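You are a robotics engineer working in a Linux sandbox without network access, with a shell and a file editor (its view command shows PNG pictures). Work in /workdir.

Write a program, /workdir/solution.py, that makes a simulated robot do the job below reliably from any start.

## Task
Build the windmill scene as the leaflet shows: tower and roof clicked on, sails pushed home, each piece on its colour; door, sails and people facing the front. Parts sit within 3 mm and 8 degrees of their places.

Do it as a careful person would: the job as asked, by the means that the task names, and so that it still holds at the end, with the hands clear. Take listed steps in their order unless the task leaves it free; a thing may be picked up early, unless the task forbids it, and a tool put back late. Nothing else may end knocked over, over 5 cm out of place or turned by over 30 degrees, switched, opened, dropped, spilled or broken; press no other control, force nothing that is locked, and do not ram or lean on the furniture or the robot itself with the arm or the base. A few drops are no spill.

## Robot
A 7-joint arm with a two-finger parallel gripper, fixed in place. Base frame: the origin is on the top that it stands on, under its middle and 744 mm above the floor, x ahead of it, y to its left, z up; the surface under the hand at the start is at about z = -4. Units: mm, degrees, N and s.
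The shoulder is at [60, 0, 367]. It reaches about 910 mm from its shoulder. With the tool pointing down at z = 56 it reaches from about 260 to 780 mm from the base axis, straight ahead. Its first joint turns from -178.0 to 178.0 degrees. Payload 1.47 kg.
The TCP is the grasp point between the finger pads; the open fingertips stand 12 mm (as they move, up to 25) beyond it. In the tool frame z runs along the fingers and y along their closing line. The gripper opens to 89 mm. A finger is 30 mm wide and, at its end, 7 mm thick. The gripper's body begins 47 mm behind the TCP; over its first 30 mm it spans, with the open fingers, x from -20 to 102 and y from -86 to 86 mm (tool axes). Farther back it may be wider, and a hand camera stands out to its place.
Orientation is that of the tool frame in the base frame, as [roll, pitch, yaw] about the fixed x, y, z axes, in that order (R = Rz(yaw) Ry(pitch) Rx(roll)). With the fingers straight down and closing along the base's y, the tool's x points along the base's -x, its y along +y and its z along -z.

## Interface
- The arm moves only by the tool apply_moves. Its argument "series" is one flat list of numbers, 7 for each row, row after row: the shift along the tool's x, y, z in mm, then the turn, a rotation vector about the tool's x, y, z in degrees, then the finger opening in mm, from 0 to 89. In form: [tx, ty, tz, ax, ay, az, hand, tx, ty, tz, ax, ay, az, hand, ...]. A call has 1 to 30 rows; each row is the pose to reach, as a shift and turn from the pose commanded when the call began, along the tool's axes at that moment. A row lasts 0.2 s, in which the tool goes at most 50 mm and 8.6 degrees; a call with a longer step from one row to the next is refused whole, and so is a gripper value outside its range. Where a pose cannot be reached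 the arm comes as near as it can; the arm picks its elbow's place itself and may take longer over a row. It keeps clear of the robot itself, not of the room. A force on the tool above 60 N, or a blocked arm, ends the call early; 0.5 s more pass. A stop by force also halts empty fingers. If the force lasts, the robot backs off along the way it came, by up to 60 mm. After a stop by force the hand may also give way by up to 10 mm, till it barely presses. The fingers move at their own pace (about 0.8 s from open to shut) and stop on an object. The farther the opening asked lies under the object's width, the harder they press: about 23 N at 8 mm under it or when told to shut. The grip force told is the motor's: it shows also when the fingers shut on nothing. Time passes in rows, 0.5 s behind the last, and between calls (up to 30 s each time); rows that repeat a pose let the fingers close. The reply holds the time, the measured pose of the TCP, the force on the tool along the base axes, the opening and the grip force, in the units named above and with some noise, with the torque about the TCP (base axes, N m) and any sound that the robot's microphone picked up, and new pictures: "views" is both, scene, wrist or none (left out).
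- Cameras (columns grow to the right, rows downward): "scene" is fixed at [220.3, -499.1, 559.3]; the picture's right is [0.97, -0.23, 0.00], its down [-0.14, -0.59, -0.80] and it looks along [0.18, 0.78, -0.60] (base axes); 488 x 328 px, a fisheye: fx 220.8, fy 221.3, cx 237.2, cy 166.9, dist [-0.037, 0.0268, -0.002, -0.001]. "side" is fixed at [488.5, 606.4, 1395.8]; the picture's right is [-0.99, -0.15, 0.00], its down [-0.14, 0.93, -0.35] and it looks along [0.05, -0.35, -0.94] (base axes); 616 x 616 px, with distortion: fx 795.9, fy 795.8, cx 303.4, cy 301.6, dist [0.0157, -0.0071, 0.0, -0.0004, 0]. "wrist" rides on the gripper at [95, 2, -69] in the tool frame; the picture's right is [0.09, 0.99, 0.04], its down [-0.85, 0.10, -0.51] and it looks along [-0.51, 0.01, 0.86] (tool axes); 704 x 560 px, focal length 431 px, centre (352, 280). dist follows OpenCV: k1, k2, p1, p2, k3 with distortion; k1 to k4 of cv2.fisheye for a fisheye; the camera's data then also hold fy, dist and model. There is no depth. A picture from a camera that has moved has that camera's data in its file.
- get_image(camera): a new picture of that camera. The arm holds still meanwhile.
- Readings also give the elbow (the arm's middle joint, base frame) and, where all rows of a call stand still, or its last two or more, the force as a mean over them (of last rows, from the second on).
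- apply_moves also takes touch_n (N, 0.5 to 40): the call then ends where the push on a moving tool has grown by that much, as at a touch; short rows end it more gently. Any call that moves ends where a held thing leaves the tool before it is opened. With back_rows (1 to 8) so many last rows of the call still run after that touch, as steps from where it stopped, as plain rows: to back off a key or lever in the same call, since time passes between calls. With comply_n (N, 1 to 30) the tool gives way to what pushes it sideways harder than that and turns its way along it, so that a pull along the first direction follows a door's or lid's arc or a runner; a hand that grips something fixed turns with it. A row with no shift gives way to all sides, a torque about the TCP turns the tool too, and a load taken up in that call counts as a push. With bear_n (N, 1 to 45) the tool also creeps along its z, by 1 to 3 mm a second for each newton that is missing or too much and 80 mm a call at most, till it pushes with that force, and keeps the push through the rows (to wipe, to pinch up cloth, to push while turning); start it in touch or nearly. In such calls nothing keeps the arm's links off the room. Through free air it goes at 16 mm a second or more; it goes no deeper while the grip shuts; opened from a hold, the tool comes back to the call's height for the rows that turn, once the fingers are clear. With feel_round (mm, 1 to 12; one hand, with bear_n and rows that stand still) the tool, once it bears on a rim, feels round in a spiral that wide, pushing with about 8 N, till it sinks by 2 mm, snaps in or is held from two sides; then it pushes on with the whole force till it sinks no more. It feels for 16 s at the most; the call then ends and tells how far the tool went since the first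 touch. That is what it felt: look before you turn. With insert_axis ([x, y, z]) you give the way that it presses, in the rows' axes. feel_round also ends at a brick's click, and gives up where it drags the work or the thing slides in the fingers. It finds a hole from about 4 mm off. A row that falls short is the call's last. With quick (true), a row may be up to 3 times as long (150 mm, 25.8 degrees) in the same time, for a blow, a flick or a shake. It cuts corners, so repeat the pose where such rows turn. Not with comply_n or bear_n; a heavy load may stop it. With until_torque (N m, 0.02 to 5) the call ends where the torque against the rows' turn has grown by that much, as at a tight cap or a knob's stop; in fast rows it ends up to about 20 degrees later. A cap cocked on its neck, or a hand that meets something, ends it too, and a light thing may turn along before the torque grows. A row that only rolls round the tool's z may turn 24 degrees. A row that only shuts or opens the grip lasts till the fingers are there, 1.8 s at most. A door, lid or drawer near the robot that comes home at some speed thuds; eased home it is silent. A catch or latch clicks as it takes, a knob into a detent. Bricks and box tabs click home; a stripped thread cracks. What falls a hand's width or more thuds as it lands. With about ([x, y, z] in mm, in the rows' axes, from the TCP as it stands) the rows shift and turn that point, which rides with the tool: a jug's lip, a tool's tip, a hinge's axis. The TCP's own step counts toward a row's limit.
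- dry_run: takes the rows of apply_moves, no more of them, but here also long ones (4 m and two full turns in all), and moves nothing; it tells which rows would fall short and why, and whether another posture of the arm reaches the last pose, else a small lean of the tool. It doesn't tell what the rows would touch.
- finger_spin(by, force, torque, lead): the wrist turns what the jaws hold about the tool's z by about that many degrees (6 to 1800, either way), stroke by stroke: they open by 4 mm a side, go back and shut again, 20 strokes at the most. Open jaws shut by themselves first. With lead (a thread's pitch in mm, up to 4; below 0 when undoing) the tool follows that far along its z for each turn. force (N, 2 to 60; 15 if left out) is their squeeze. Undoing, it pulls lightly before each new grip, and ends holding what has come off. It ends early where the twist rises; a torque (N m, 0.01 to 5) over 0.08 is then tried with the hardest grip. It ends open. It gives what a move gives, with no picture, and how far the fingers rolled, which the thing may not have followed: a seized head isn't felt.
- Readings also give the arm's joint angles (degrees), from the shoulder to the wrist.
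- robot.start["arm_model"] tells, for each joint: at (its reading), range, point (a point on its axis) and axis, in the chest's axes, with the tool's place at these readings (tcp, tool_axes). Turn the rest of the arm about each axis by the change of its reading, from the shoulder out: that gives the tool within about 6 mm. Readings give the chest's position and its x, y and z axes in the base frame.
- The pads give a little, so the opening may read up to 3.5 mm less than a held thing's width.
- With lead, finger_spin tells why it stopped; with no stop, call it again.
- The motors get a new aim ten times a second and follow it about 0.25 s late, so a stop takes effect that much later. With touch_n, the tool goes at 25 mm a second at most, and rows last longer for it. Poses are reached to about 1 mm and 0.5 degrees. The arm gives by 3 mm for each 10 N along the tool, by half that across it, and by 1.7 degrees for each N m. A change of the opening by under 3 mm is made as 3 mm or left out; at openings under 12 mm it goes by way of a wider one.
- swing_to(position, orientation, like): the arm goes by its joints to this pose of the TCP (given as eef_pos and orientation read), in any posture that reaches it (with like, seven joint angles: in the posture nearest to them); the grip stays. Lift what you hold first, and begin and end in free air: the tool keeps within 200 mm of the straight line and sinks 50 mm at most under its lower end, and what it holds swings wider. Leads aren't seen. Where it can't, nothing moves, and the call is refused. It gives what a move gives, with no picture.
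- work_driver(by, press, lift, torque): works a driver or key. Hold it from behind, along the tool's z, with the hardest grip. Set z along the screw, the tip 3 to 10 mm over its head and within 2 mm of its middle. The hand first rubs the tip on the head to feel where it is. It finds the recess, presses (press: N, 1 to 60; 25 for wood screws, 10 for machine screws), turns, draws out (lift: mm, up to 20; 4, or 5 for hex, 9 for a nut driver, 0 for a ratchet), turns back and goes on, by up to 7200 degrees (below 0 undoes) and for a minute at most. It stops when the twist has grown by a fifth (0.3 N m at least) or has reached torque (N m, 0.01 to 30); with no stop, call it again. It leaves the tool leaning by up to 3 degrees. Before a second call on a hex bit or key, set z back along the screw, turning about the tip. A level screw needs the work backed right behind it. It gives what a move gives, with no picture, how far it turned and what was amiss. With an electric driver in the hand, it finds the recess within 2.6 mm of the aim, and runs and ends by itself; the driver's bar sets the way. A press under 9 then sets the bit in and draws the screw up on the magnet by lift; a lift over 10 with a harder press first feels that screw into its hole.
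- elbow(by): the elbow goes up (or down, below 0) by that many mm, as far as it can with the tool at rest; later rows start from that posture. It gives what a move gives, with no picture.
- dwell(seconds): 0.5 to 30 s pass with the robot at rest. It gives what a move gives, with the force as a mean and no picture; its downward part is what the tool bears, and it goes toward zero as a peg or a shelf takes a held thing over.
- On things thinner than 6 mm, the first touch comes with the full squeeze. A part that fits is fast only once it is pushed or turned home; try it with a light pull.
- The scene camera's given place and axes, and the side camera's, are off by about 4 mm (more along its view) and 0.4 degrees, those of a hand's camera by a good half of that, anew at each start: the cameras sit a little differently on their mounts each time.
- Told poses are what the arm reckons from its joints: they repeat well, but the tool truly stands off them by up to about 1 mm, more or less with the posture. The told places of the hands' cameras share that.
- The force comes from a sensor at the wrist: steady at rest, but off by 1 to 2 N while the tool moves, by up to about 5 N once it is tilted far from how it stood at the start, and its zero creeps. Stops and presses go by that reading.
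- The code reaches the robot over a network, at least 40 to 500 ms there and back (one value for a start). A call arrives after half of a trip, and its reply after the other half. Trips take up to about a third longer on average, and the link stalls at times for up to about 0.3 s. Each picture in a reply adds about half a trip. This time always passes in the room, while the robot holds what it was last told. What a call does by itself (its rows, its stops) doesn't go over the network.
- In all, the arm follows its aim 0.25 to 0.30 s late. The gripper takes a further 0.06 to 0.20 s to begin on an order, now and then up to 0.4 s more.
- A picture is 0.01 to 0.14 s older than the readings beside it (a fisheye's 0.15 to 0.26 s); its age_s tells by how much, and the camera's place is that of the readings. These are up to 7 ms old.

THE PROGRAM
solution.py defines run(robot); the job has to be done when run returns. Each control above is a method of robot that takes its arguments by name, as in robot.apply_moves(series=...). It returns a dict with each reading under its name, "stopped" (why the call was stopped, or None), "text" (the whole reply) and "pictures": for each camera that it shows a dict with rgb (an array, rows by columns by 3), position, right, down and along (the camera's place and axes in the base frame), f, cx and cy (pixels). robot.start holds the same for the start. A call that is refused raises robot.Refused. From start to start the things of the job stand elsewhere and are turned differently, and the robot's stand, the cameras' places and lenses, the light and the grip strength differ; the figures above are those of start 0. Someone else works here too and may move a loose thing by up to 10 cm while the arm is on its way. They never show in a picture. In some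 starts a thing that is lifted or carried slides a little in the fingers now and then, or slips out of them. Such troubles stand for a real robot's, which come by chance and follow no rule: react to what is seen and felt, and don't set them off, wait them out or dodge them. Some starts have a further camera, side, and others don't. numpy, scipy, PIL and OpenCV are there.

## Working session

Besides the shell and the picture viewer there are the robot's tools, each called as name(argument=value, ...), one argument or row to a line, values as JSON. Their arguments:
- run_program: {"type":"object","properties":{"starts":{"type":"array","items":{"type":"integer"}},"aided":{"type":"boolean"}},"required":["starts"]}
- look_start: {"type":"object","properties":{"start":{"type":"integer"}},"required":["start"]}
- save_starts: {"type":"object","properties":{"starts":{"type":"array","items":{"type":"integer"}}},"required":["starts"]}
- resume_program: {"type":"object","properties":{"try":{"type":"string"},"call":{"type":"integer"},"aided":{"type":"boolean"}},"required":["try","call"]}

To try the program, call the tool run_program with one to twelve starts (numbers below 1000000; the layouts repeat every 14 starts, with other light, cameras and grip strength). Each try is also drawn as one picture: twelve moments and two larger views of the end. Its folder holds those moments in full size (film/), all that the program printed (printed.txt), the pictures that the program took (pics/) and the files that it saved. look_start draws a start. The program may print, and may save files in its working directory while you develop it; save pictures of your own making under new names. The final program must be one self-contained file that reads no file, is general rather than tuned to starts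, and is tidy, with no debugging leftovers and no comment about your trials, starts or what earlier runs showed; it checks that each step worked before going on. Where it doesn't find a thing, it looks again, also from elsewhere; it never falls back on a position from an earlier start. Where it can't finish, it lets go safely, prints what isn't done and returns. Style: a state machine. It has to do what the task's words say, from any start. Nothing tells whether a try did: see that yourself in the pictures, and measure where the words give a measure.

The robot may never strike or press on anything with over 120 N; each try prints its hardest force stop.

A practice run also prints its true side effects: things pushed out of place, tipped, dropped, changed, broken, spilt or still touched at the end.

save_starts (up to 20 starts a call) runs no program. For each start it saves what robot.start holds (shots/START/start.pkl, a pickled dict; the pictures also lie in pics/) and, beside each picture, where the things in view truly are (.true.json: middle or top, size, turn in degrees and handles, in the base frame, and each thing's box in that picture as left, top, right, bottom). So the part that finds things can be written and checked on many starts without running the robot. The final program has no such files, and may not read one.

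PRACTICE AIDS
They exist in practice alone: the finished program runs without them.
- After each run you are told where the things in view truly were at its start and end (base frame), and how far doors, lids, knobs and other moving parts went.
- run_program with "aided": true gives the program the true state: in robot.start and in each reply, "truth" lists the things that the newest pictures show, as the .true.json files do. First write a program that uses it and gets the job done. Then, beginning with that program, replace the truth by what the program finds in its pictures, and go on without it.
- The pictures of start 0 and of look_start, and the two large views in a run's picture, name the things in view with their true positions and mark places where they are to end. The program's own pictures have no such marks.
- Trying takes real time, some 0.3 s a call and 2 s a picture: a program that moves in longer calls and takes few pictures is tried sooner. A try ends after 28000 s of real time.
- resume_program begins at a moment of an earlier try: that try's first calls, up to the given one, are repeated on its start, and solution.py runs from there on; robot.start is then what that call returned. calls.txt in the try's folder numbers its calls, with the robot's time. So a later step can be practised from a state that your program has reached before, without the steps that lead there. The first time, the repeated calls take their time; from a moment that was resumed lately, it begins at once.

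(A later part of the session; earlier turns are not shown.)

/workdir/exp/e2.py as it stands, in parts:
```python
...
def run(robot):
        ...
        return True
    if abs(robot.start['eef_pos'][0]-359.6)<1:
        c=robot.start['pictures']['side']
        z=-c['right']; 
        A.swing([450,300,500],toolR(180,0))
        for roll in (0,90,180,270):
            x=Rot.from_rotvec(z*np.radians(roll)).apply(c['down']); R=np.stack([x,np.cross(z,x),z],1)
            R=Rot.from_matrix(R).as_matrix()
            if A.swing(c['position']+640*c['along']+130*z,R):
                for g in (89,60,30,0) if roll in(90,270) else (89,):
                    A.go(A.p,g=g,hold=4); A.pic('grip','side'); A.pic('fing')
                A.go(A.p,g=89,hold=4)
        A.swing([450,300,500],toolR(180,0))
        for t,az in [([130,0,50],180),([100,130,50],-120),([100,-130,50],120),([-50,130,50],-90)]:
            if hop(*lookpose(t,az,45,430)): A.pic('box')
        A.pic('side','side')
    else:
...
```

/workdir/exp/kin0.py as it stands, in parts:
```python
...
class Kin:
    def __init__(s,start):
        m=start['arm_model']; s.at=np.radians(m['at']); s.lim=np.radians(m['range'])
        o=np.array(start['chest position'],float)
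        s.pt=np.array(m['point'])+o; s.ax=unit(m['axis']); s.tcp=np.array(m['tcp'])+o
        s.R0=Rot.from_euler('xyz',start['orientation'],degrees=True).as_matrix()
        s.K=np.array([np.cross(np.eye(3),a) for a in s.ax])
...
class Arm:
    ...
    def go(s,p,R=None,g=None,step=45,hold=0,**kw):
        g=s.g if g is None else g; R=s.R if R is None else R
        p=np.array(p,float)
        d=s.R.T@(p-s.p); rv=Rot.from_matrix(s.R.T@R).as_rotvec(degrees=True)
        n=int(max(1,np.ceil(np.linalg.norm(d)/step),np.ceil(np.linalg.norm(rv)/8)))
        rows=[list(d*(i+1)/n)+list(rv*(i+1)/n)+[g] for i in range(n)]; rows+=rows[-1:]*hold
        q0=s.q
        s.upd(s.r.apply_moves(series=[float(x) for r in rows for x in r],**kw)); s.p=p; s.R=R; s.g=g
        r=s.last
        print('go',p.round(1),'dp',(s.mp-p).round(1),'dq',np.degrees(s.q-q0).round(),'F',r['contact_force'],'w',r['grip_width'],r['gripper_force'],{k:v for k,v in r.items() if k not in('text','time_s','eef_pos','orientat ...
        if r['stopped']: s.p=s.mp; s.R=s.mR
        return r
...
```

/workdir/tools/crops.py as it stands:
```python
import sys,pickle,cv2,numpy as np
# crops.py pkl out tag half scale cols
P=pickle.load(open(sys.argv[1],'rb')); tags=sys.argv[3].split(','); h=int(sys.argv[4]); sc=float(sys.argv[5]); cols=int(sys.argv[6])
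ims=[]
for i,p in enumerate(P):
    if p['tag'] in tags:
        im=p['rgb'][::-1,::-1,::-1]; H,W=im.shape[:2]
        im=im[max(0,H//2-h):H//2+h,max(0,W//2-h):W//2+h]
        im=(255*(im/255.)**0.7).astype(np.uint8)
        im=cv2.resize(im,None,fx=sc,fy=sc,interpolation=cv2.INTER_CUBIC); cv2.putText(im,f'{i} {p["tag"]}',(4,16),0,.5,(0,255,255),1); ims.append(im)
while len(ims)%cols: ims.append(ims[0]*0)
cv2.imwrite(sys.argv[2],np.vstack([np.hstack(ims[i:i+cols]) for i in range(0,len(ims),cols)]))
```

View /workdir/tmp/a.png

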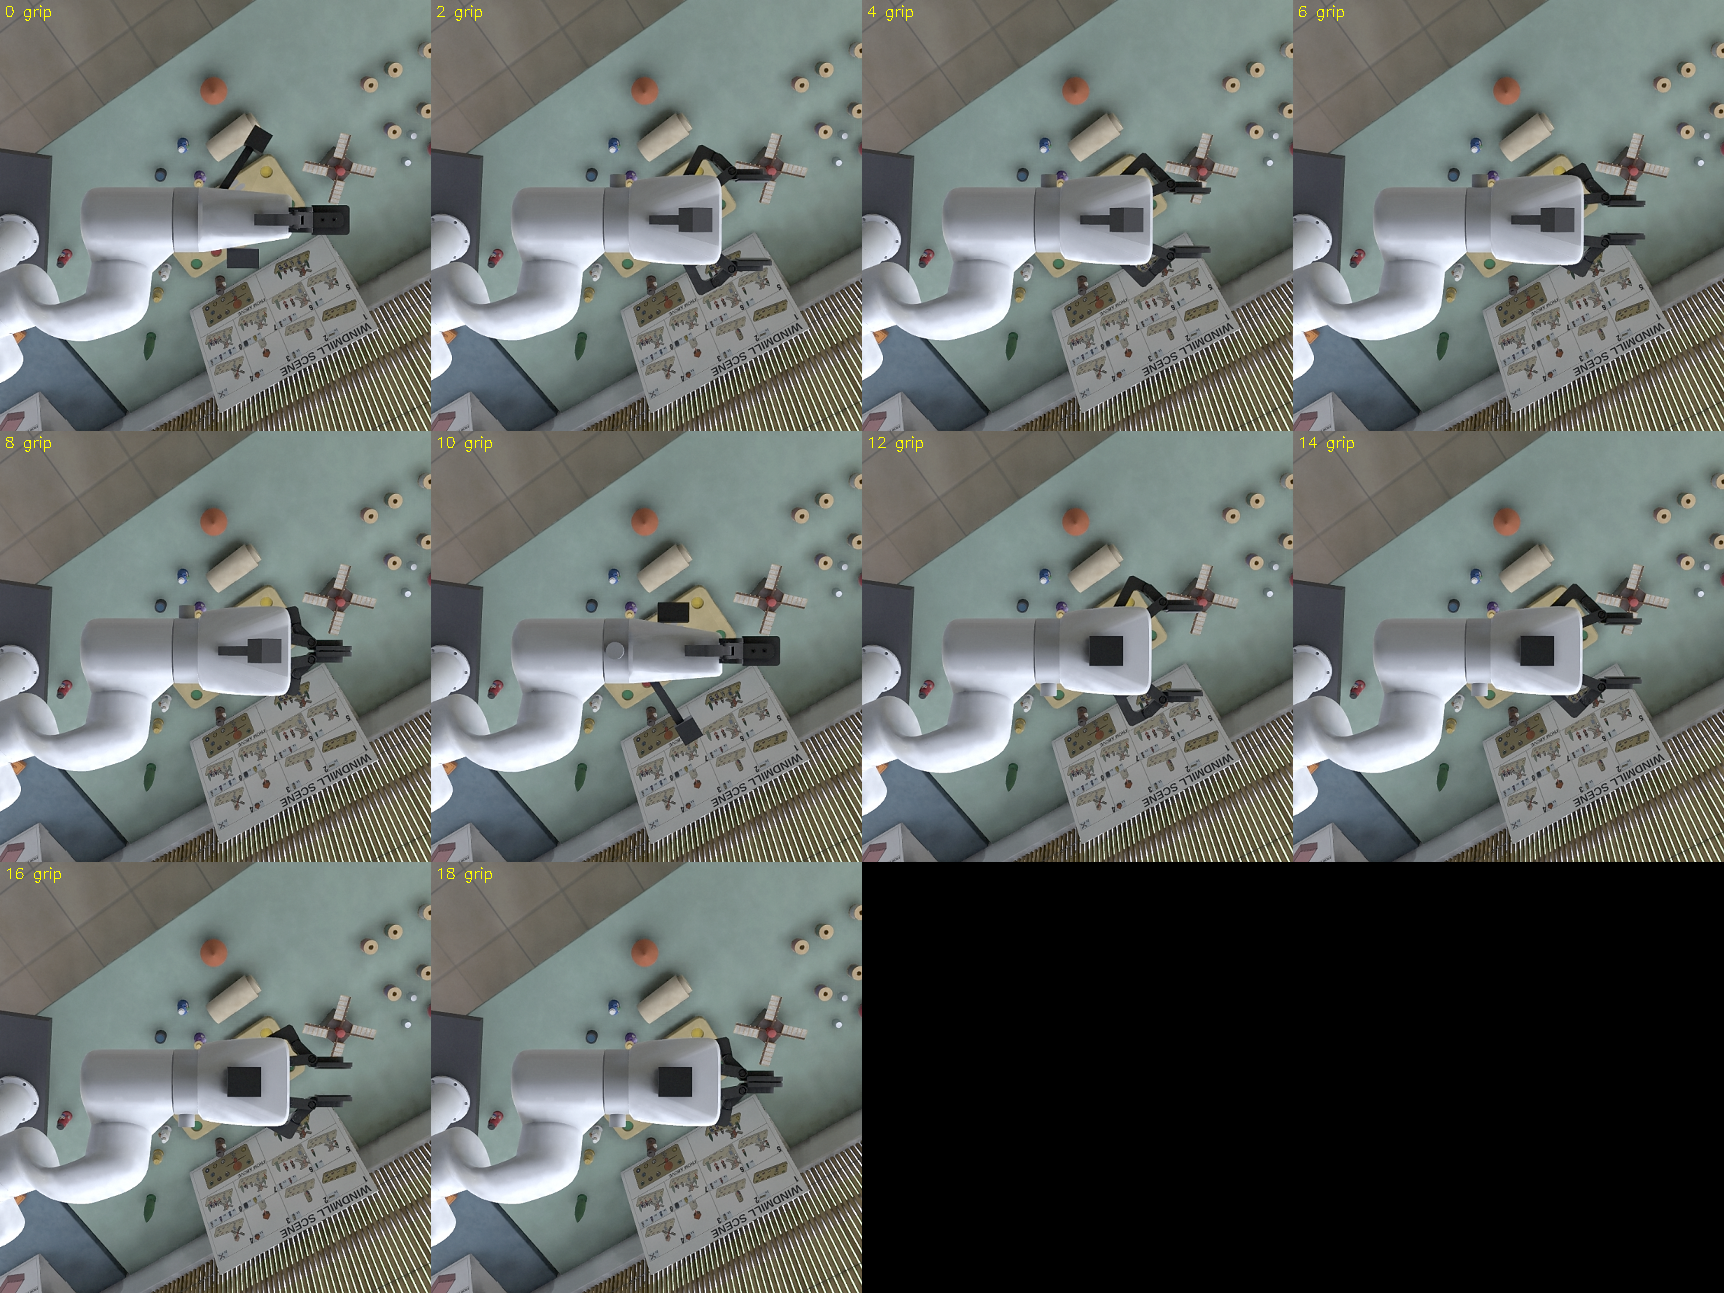

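View /workdir/tmp/b.png

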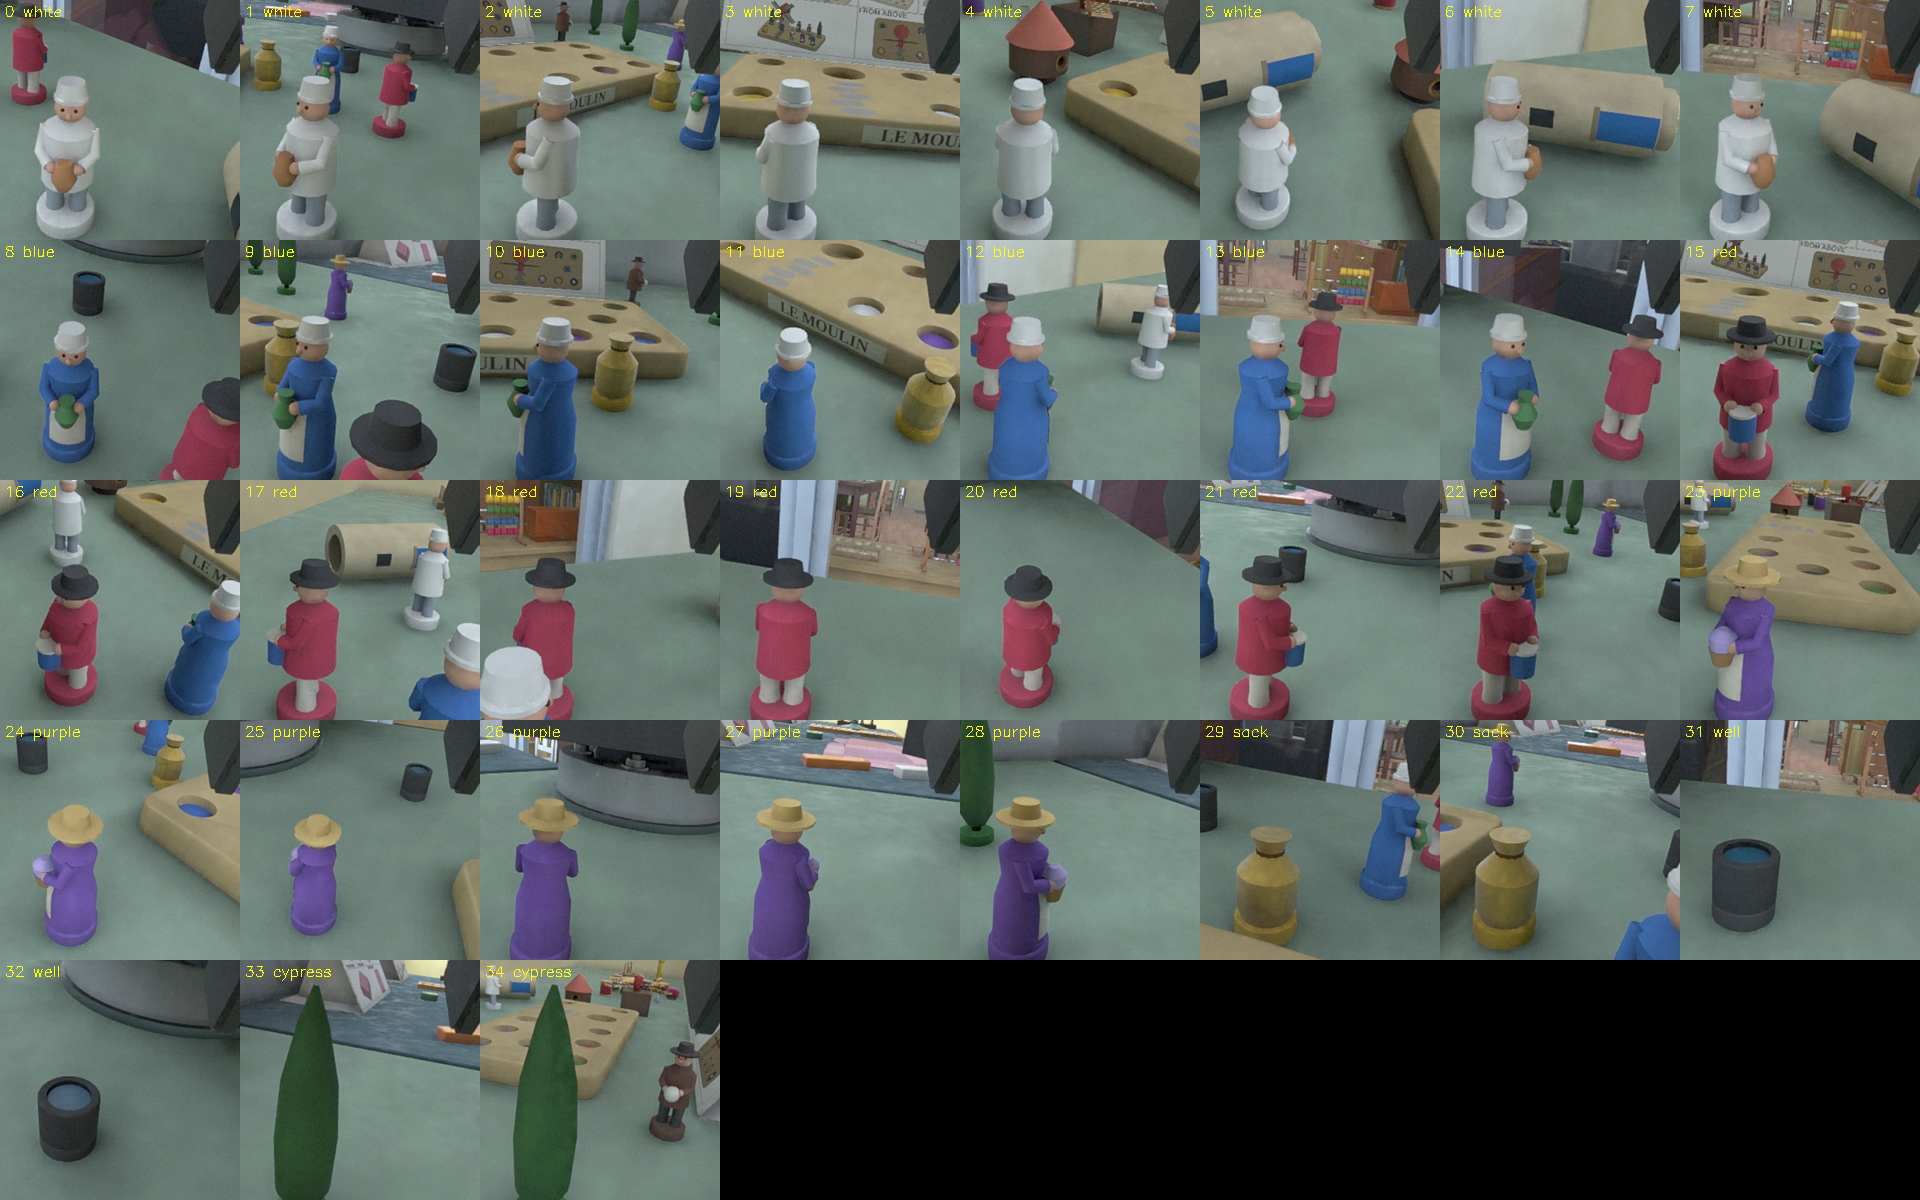

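```bash
cd /workdir && cat > tools/ortho.py <<'E'
import numpy as np,cv2,pickle
def proj(c,X):
    d=X-c['position']; z=d@c['along']; x=d@c['right']/z; y=d@c['down']/z
    if c.get('model')=='radial':
        k=c['dist']; r=x*x+y*y; f=1+k[0]*r+k[1]*r*r; x,y=x*f,y*f
    return np.stack([c['f']*x+c['cx'],c.get('fy',c['f'])*y+c['cy']],-1)
def ortho(c,o,u,v,ur,vr,ppm,grid=10,gam=.7,lab=2):
    U,V=np.meshgrid(np.arange(ur[0],ur[1],1/ppm),np.arange(vr[1],vr[0],-1/ppm))
    X=np.array(o)+U[...,None]*u+V[...,None]*v; px=(proj(c,X)+c.get('off',0)).astype(np.float32)
    im=cv2.remap(c['rgb'][:,:,::-1].copy(),px[...,0],px[...,1],cv2.INTER_CUBIC); im=(255*(im/255.)**gam).astype(np.uint8)
    ov=im.copy()
    for a in range(int(np.ceil(ur[0]/grid))*grid,ur[1],grid):
        x=int(round((a-ur[0])*ppm)); cv2.line(ov,(x,0),(x,9999),(0,255,255) if a else (0,0,255),1)
    for a in range(int(np.ceil(vr[0]/grid))*grid,vr[1],grid):
        y=int(round((vr[1]-a)*ppm)); cv2.line(ov,(0,y),(9999,y),(0,255,255) if a else (0,0,255),1)
    im=cv2.addWeighted(im,.75,ov,.25,0)
    for a in range(int(np.ceil(ur[0]/grid/lab))*grid*lab,ur[1],grid*lab): cv2.putText(im,str(a),(int((a-ur[0])*ppm)-6,im.shape[0]-3),0,.35,(255,255,255),1)
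    for a in range(int(np.ceil(vr[0]/grid/lab))*grid*lab,vr[1],grid*lab): cv2.putText(im,str(a),(0,int((vr[1]-a)*ppm)+4),0,.35,(255,255,255),1)
    return im
def tile(ims,cols):
    h=max(i.shape[0] for i in ims); w=max(i.shape[1] for i in ims)
    ims=[cv2.copyMakeBorder(i,0,h-i.shape[0],0,w-i.shape[1],0) for i in ims]
    while len(ims)%cols: ims.append(ims[0]*0)
    return np.vstack([np.hstack(ims[i:i+cols]) for i in range(0,len(ims),cols)])
E
python3 - <<'E'
import sys; sys.path.insert(0,'/workdir/tools')
from ortho import *
P=pickle.load(open('/workdir/runs/006_start0/pics.pkl','rb'))
ims=[]
c=P[0]; ims.append(ortho(c,c['p'],c['R'][:,2],c['R'][:,0],(-310,40),(-120,130),2.2))
for i in (2,6,8):
    c=P[i]; print(c['w']); ims.append(ortho(c,c['p'],c['R'][:,2],c['R'][:,1],(-200,40),(-90,90),3.1,gam=.5))
cv2.imwrite('/workdir/tmp/a.png',tile(ims,2))
B=[p for p in P if p['tag']=='box']
ims=[cv2.resize((255*(b['rgb'][::-1,::-1,::-1]/255.)**.6).astype(np.uint8),None,fx=.7,fy=.7) for b in B[:2]]
for z in (80,100):
  for b in (B[0],P[-1]): ims.append(ortho(b,[0,0,z],np.array([1.,0,0]),np.array([0,1.,0]),(-220,240),(-190,190),1.05,grid=20,gam=.5))
cv2.imwrite('/workdir/tmp/b.png',tile(ims,3))
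E
```

```text
88.8
30.0
0.0
```

View /workdir/tmp/a.png

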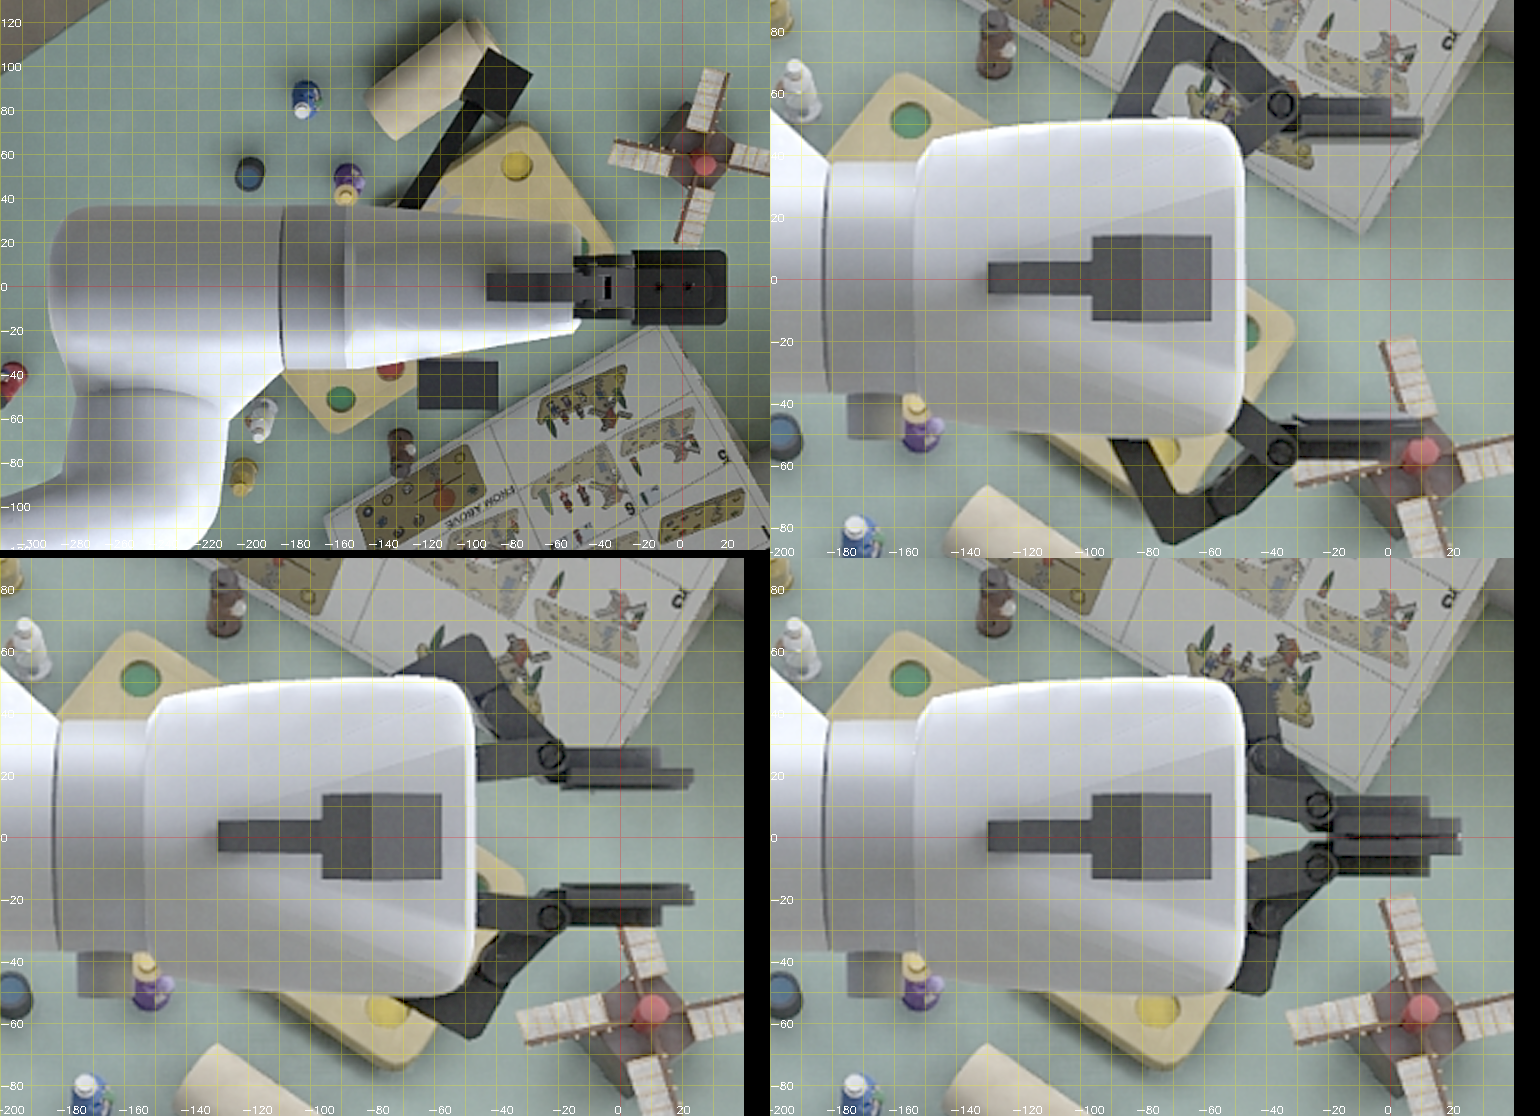

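View /workdir/tmp/b.png

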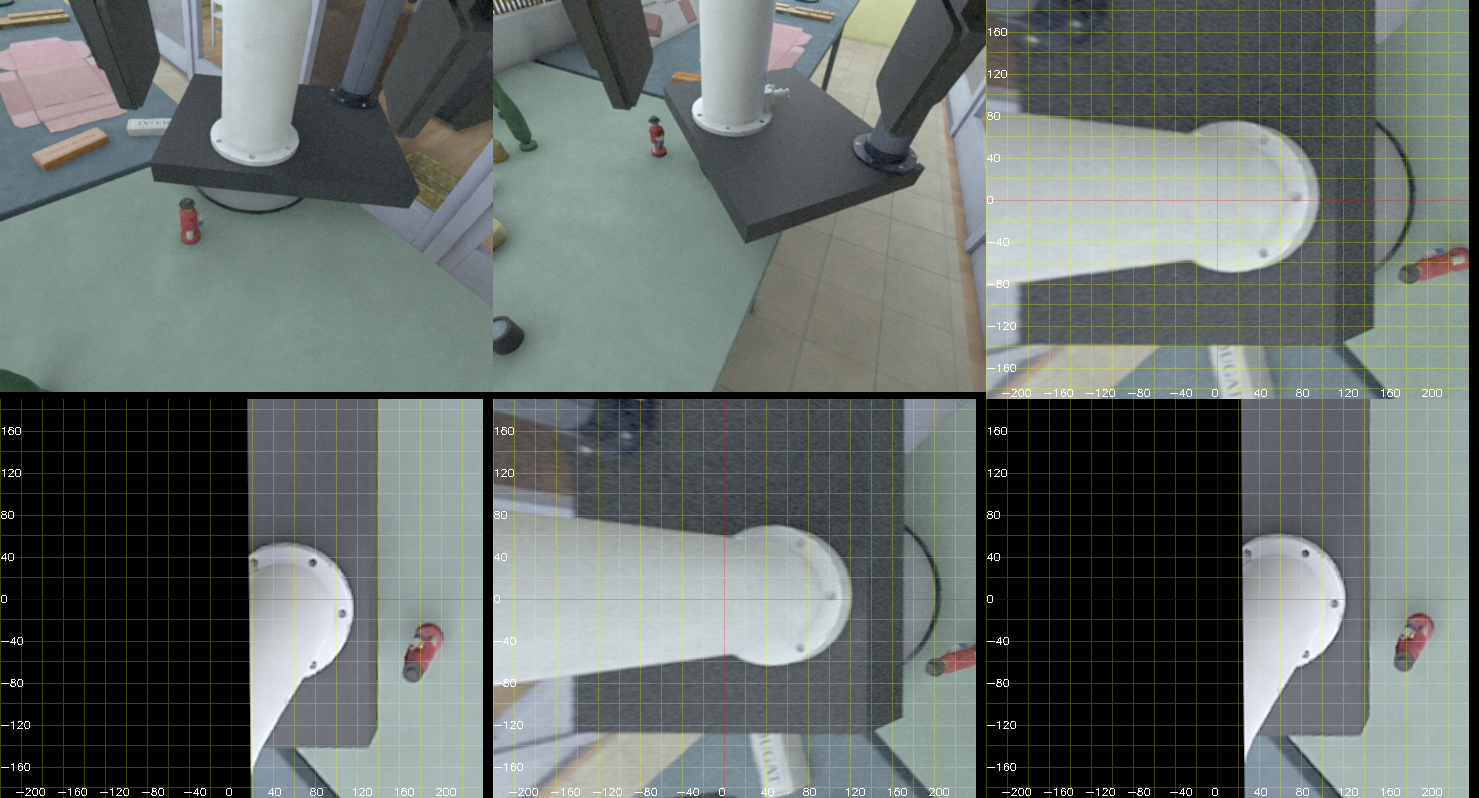

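```bash
cd /workdir
python3 - <<'E'
import sys; sys.path.insert(0,'/workdir/tools')
from ortho import *
from scipy.spatial.transform import Rotation as Rot
ims=[];A=[]
for s in range(32):
    d=pickle.load(open(f'/workdir/shots/{s}/start.pkl','rb')); c=d['pictures']['wrist']
    R=Rot.from_euler('xyz',d['orientation'],degrees=True).as_matrix()
    A.append(np.r_[R.T@(c['position']-d['eef_pos']),R.T@c['along'],R.T@c['right'],c['f'],c['cx'],c['cy'],c['rgb'].shape[:2]])
    if s<20:
        im=cv2.resize(c['rgb'][:,:,::-1],None,fx=.5,fy=.5,interpolation=cv2.INTER_AREA); cv2.putText(im,str(s),(4,16),0,.5,(0,255,255),1); ims.append(im)
    if s<14: print(s,d['pictures']['scene']['position'],d['pictures']['scene']['along'],d['pictures']['side']['position'],sorted(c)==sorted(['position','right','down','along','f','cx','cy','age_s','rgb']),d['chest position'])
np.set_printoptions(suppress=True,precision=2,linewidth=200)
print(np.min(A,0));print(np.max(A,0))
cv2.imwrite('/workdir/tmp/a.png',tile(ims,5))
P=pickle.load(open('/workdir/runs/006_start0/pics.pkl','rb'))
B=[p for p in P if p['tag']=='box']
def back(c,u,v,z):
    u=703-u/.7; v=559-v/.7
    r=c['along']+c['right']*(u-c['cx'])/c['f']+c['down']*(v-c['cy'])/c['f']; return c['position']+r*(z-c['position'][2])/r[2]
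print(back(B[1],745-493,230,100),back(B[1],923-493,168,100),back(B[1],885-493,155,100),back(B[0],418,190,100),back(B[0],152,163,100),back(B[0],355,98,100),back(B[0],250,212,0))
E
```

```text
0 [ 220.3 -499.1  559.3] [ 0.1803  0.7755 -0.605 ] [ 488.5  606.4 1395.8] True [0.1, 0.0, 366.9]
1 [400.1 499.  558.1] [ 0.0732 -0.8461 -0.528 ] [ 384.   505.1 1114.9] True [-0.1, 0.0, 367.1]
2 [  49.9 -649.1  717.4] [-0.0972  0.7836 -0.6136] [ 457.7 -437.9 1130.1] True [-0.1, -0.0, 367.1]
3 [  50.5 -650.   712.8] [ 0.401   0.027  -0.9157] [ 460.8  339.  1052.5] True [0.0, -0.1, 366.9]
4 [ 51.2 499.8 553.9] [ 0.9597 -0.1704 -0.2236] [ 526.1  -65.3 1104.5] True [-0.1, -0.1, 366.9]
5 [  50.9 -500.   718.8] [ 0.6808  0.0621 -0.7298] [ 489.7  532.9 1098.1] True [0.0, 0.1, 367.0]
6 [219.7 649.6 557.8] [-0.2721 -0.3355 -0.9019] [  23.9  598.  1111.2] True [-0.0, 0.2, 367.0]
7 [219.8 499.6 554.8] [-0.1225 -0.3367 -0.9336] [  47.6  440.8 1122.6] True [0.0, -0.1, 367.0]
8 [400.2 648.9 558.7] [ 0.2038 -0.8845 -0.4197] [ 194.6  418.3 1145.2] True [0.2, 0.0, 367.0]
9 [  50.2 -498.8  557.4] [ 0.1902  0.9817 -0.0027] [ 394.3  580.7 1052.1] True [-0.1, -0.1, 367.0]
10 [ 399.3 -499.   558.5] [-0.5655  0.8054 -0.1774] [ 441.9  483.2 1013. ] True [-0.0, 0.0, 366.9]
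11 [ 399.3 -499.1  721.5] [-0.581   0.7671 -0.272 ] [ 280.8  583.7 1122.6] True [-0.1, -0.0, 367.0]
12 [400.  648.8 556.8] [ 0.0282 -0.9411 -0.3369] [ 657.6  518.7 1026.1] True [-0.1, -0.0, 367.0]
13 [399.6 648.9 556. ] [-0.3095 -0.8626 -0.4001] [  28.2  248.1 1077. ] True [0.0, -0.1, 366.9]
[ 83.7   -6.84 -70.4   -0.58  -0.07   0.81  -0.09   0.99  -0.09 351.5  352.   280.   560.   704.  ]
[ 95.2    4.2  -63.81  -0.44   0.06   0.9    0.09   1.     0.11 443.3  352.   280.   560.   704.  ]
[139.59 221.54 100.  ] [-140.84  216.99  100.  ] [-110.68  174.22  100.  ] [135.66 220.31 100.  ] [ 136.28 -125.02  100.  ] [-106.49  181.58  100.  ] [113.56   8.86   0.  ]
```

View /workdir/tmp/a.png

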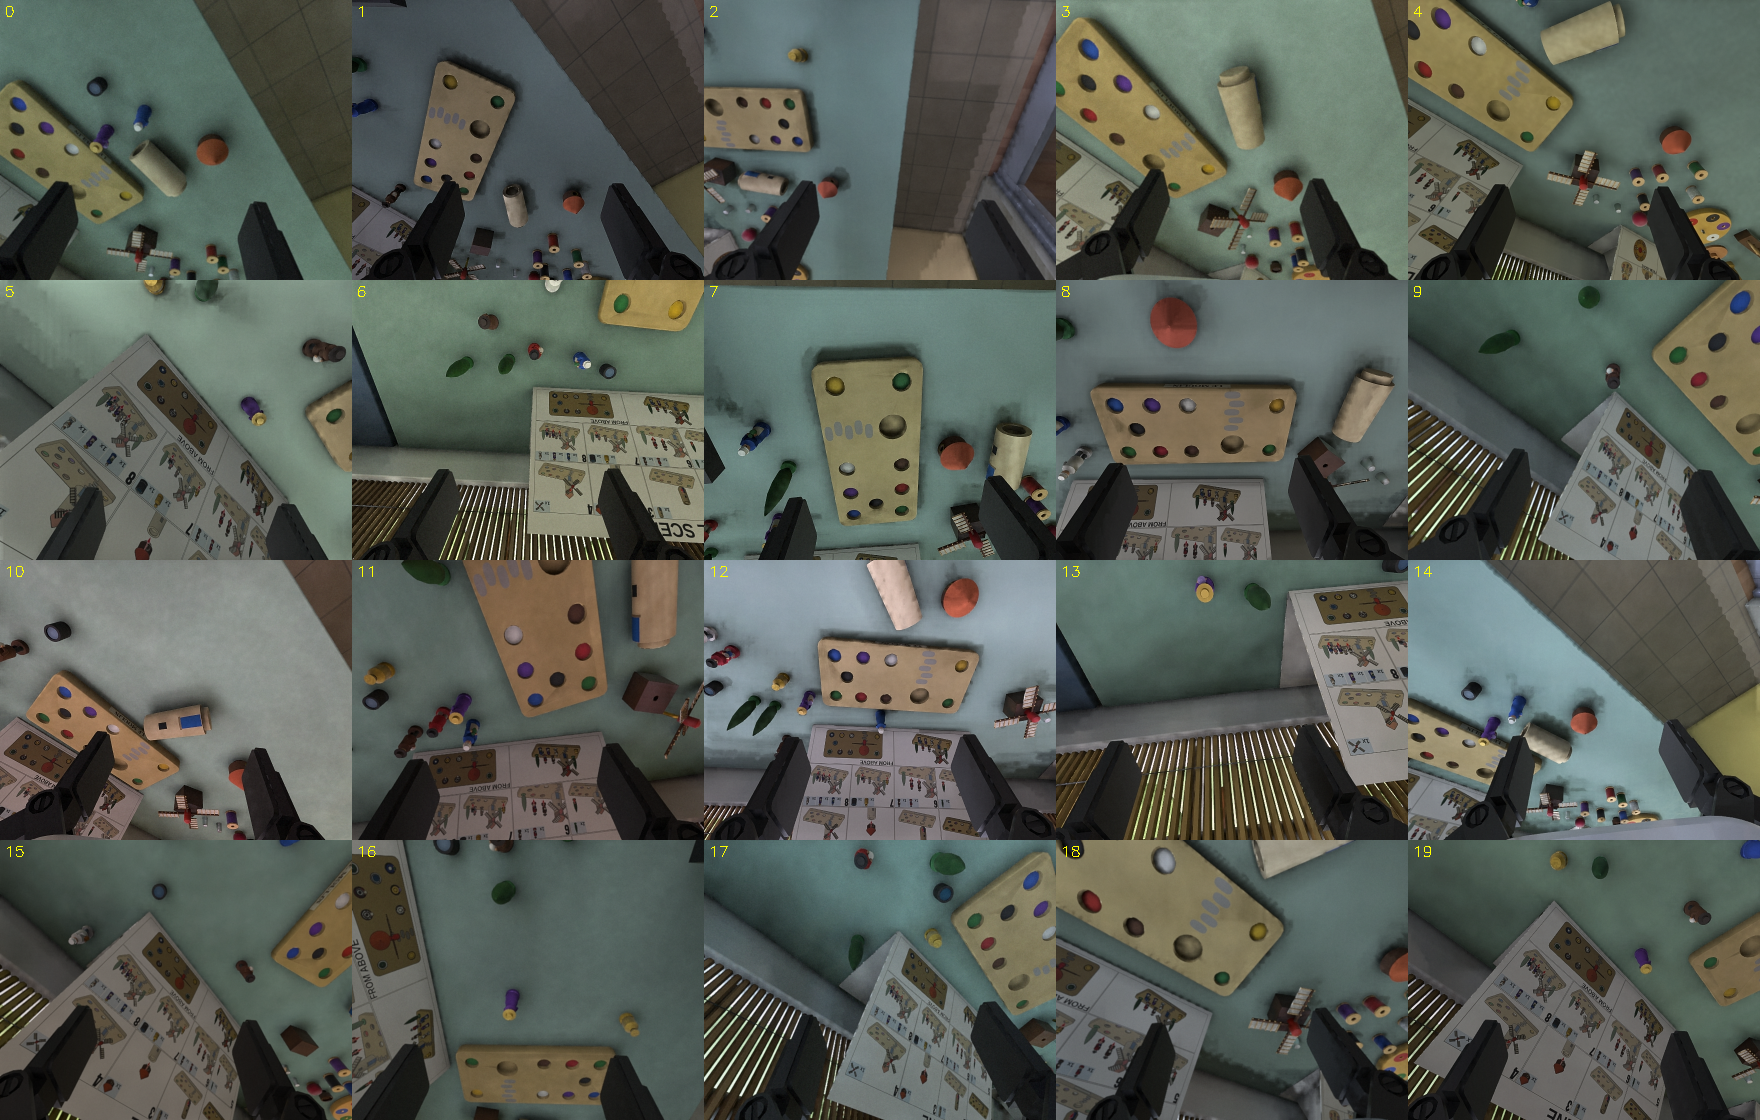

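```bash
cd /workdir
python3 - <<'E'
import sys; sys.path.insert(0,'/workdir/tools')
from ortho import *
P=pickle.load(open('/workdir/runs/005_start9/pics.pkl','rb'))
a=np.radians(-129); u=np.array([np.cos(a),np.sin(a),0]); v=np.array([-u[1],u[0],0]); Z=np.array([0,0,1.])
s=347/350
ims=[ortho(P[i],[486,142,16],u*s,v*s,(-185,185),(-95,95),2.5,gam=.8) for i in (0,2)]
a=np.radians(-130); u=np.array([np.cos(a),np.sin(a),0]); v=np.array([-u[1],u[0],0]); w=v*np.sin(np.radians(35))+Z*np.cos(np.radians(35))
ims+=[ortho(P[i],np.array([714,3,-8])-v*90,u,w,(-220,220),(-30,320),1.5,gam=.8,grid=20) for i in (3,7)]
cv2.imwrite('/workdir/tmp/a.png',tile(ims,2))
# table chroma over pictures
Q=P+pickle.load(open('/workdir/runs/006_start9/pics.pkl','rb'))
for p in Q[::4]:
    x=np.log(cv2.blur(p['rgb'],(5,5)).reshape(-1,3)+1.); c=np.c_[x[:,0]-x[:,1],x[:,2]-x[:,1]]
    H,e1,e2=np.histogram2d(c[:,0],c[:,1],bins=100,range=[[-.6,-.1],[-.4,.2]]); i,j=np.unravel_index(cv2.GaussianBlur(H,(0,0),2).argmax(),H.shape)
    m=(abs(c-[e1[i],e2[j]])<.04).all(1); print(p['tag'],round(e1[i],3),round(e2[j],3),np.exp(np.percentile(x[m,1],[5,50,95])).round(),m.mean().round(2))
E
```

```text
hill -0.25 -0.106 [ 77. 100. 115.] 0.54
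hill -0.245 -0.112 [ 71.  89. 102.] 0.48
roof -0.24 -0.112 [ 60.  92. 108.] 0.35
sail -0.24 -0.112 [ 68.  92. 101.] 0.57
sail -0.24 -0.112 [ 59.  93. 104.] 0.23
tower -0.245 -0.106 [ 70.  94. 104.] 0.55
white -0.25 -0.094 [ 64. 104. 119.] 0.41
white -0.255 -0.1 [ 68. 101. 111.] 0.43
blue -0.245 -0.094 [ 79. 111. 125.] 0.45
red -0.25 -0.094 [ 86. 112. 122.] 0.48
red -0.255 -0.106 [ 76. 101. 111.] 0.44
purple -0.26 -0.1 [ 78. 101. 113.] 0.48
purple -0.25 -0.094 [ 89. 111. 127.] 0.5
well -0.255 -0.094 [ 66. 100. 113.] 0.55
```

View /workdir/tmp/a.png

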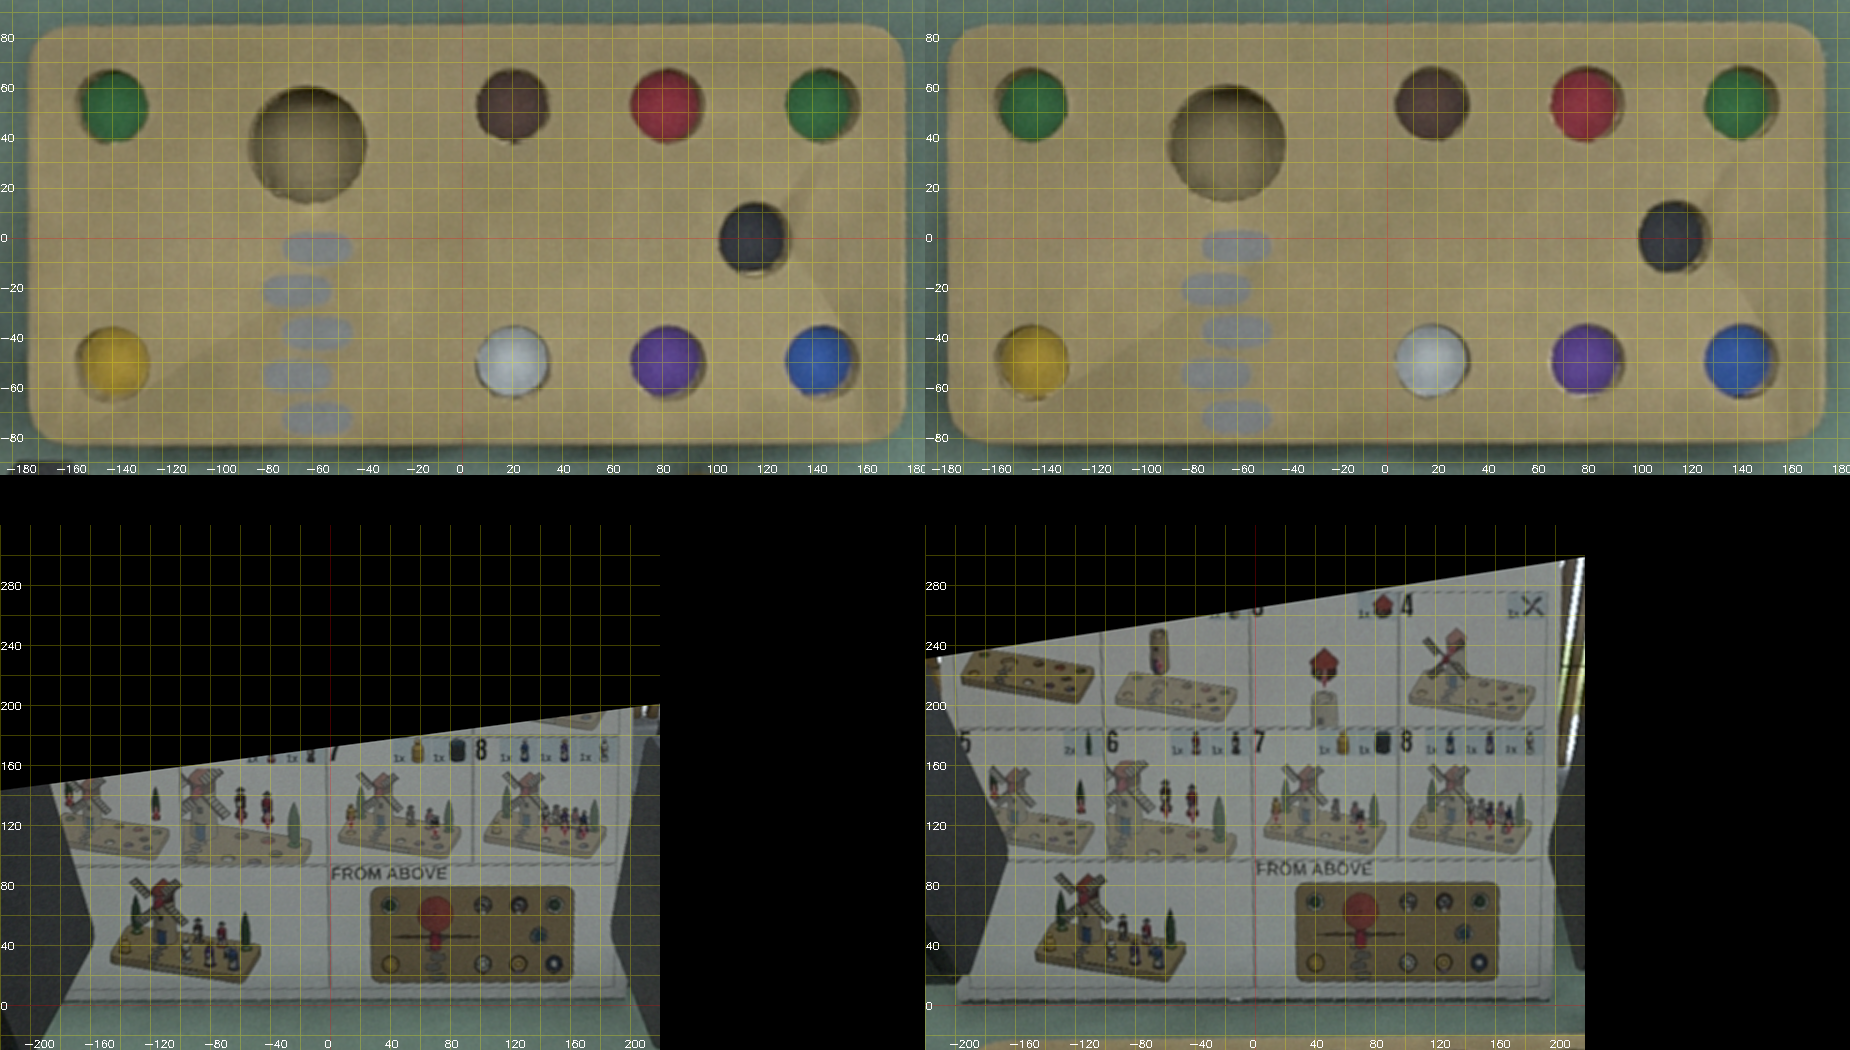

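```bash
cd /workdir && python3 - <<'E'
import sys; sys.path.insert(0,'/workdir/tools')
from ortho import *
P=pickle.load(open('/workdir/runs/005_start9/pics.pkl','rb'))
Q=pickle.load(open('/workdir/runs/006_start9/pics.pkl','rb'))
s=347/200; Z=np.array([0,0,1.])
def side(c,o,ur,vr,ppm):
    d=np.array(o)-c['position']; u=np.cross(d,Z); u/=np.linalg.norm(u)
    return ortho(c,o,u*s,Z*s,ur,vr,ppm,grid=2,gam=.6,lab=2)
def foot(x,y,yaw): a=np.radians(yaw); return [x-np.sin(a)*1.9,y+np.cos(a)*1.9,-8]
ims=[side(Q[i],foot(*o),(-12,12),(-4,46),10) for i,o in [(0,(418,329,94)),(6,(418,329,94)),(8,(320,214,130)),(10,(320,214,130)),(15,(299,276,-119)),(21,(299,276,-119)),(28,(293,-44,-81)),(23,(293,-44,-81))]]
ims+=[side(Q[29],[336,138,-8],(-12,12),(-4,46),10),side(Q[31],[210,119,-8],(-12,12),(-4,46),10),side(Q[34],foot(478,-103,-54),(-12,12),(-4,46),10),side(Q[33],[364,-151,-8],(-12,12),(18,68),10),side(Q[33],[364,-151,-8],(-12,12),(-4,46),10)]
a=tile(ims[:8],8); b=np.hstack(ims[8:]+[side(P[8],[589,353,-8],(-20,20),(-4,46),10),side(P[16],[708,319,0],(-16,16),(-4,46),10)])
cv2.imwrite('/workdir/tmp/a.png',tile([a,b],1))
a=np.radians(-131); u=np.array([np.cos(a),np.sin(a),0]); v=np.array([-u[1],u[0],0])
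ims=[ortho(P[12],[708,319,50],u*s,v*s,(-48,48),(-48,48),7,grid=2,lab=5)]
a=np.radians(175); u=np.array([np.cos(a),np.sin(a),0]); v=np.array([-u[1],u[0],0])
ims+=[np.vstack([ortho(P[17],[453,429,20],u*s,v*s,(-44,44),(-22,22),8,grid=2,lab=2),ortho(P[18],np.array([453,429,20])+v*26,u*s,Z*s,(-44,44),(-20,20),8,grid=2,lab=2)])]
ims+=[np.vstack([ortho(P[19],np.array([453,429,19])+u*63.3,v*s,Z*s,(-22,22),(-21,21),8,grid=2,lab=2),ortho(P[20],np.array([453,429,21])-u*63.3,v*s,Z*s,(-22,22),(-21,21),8,grid=2,lab=2)])]
cv2.imwrite('/workdir/tmp/b.png',np.hstack([i[:672] for i in ims]))
E
```

```text
(no output)
```

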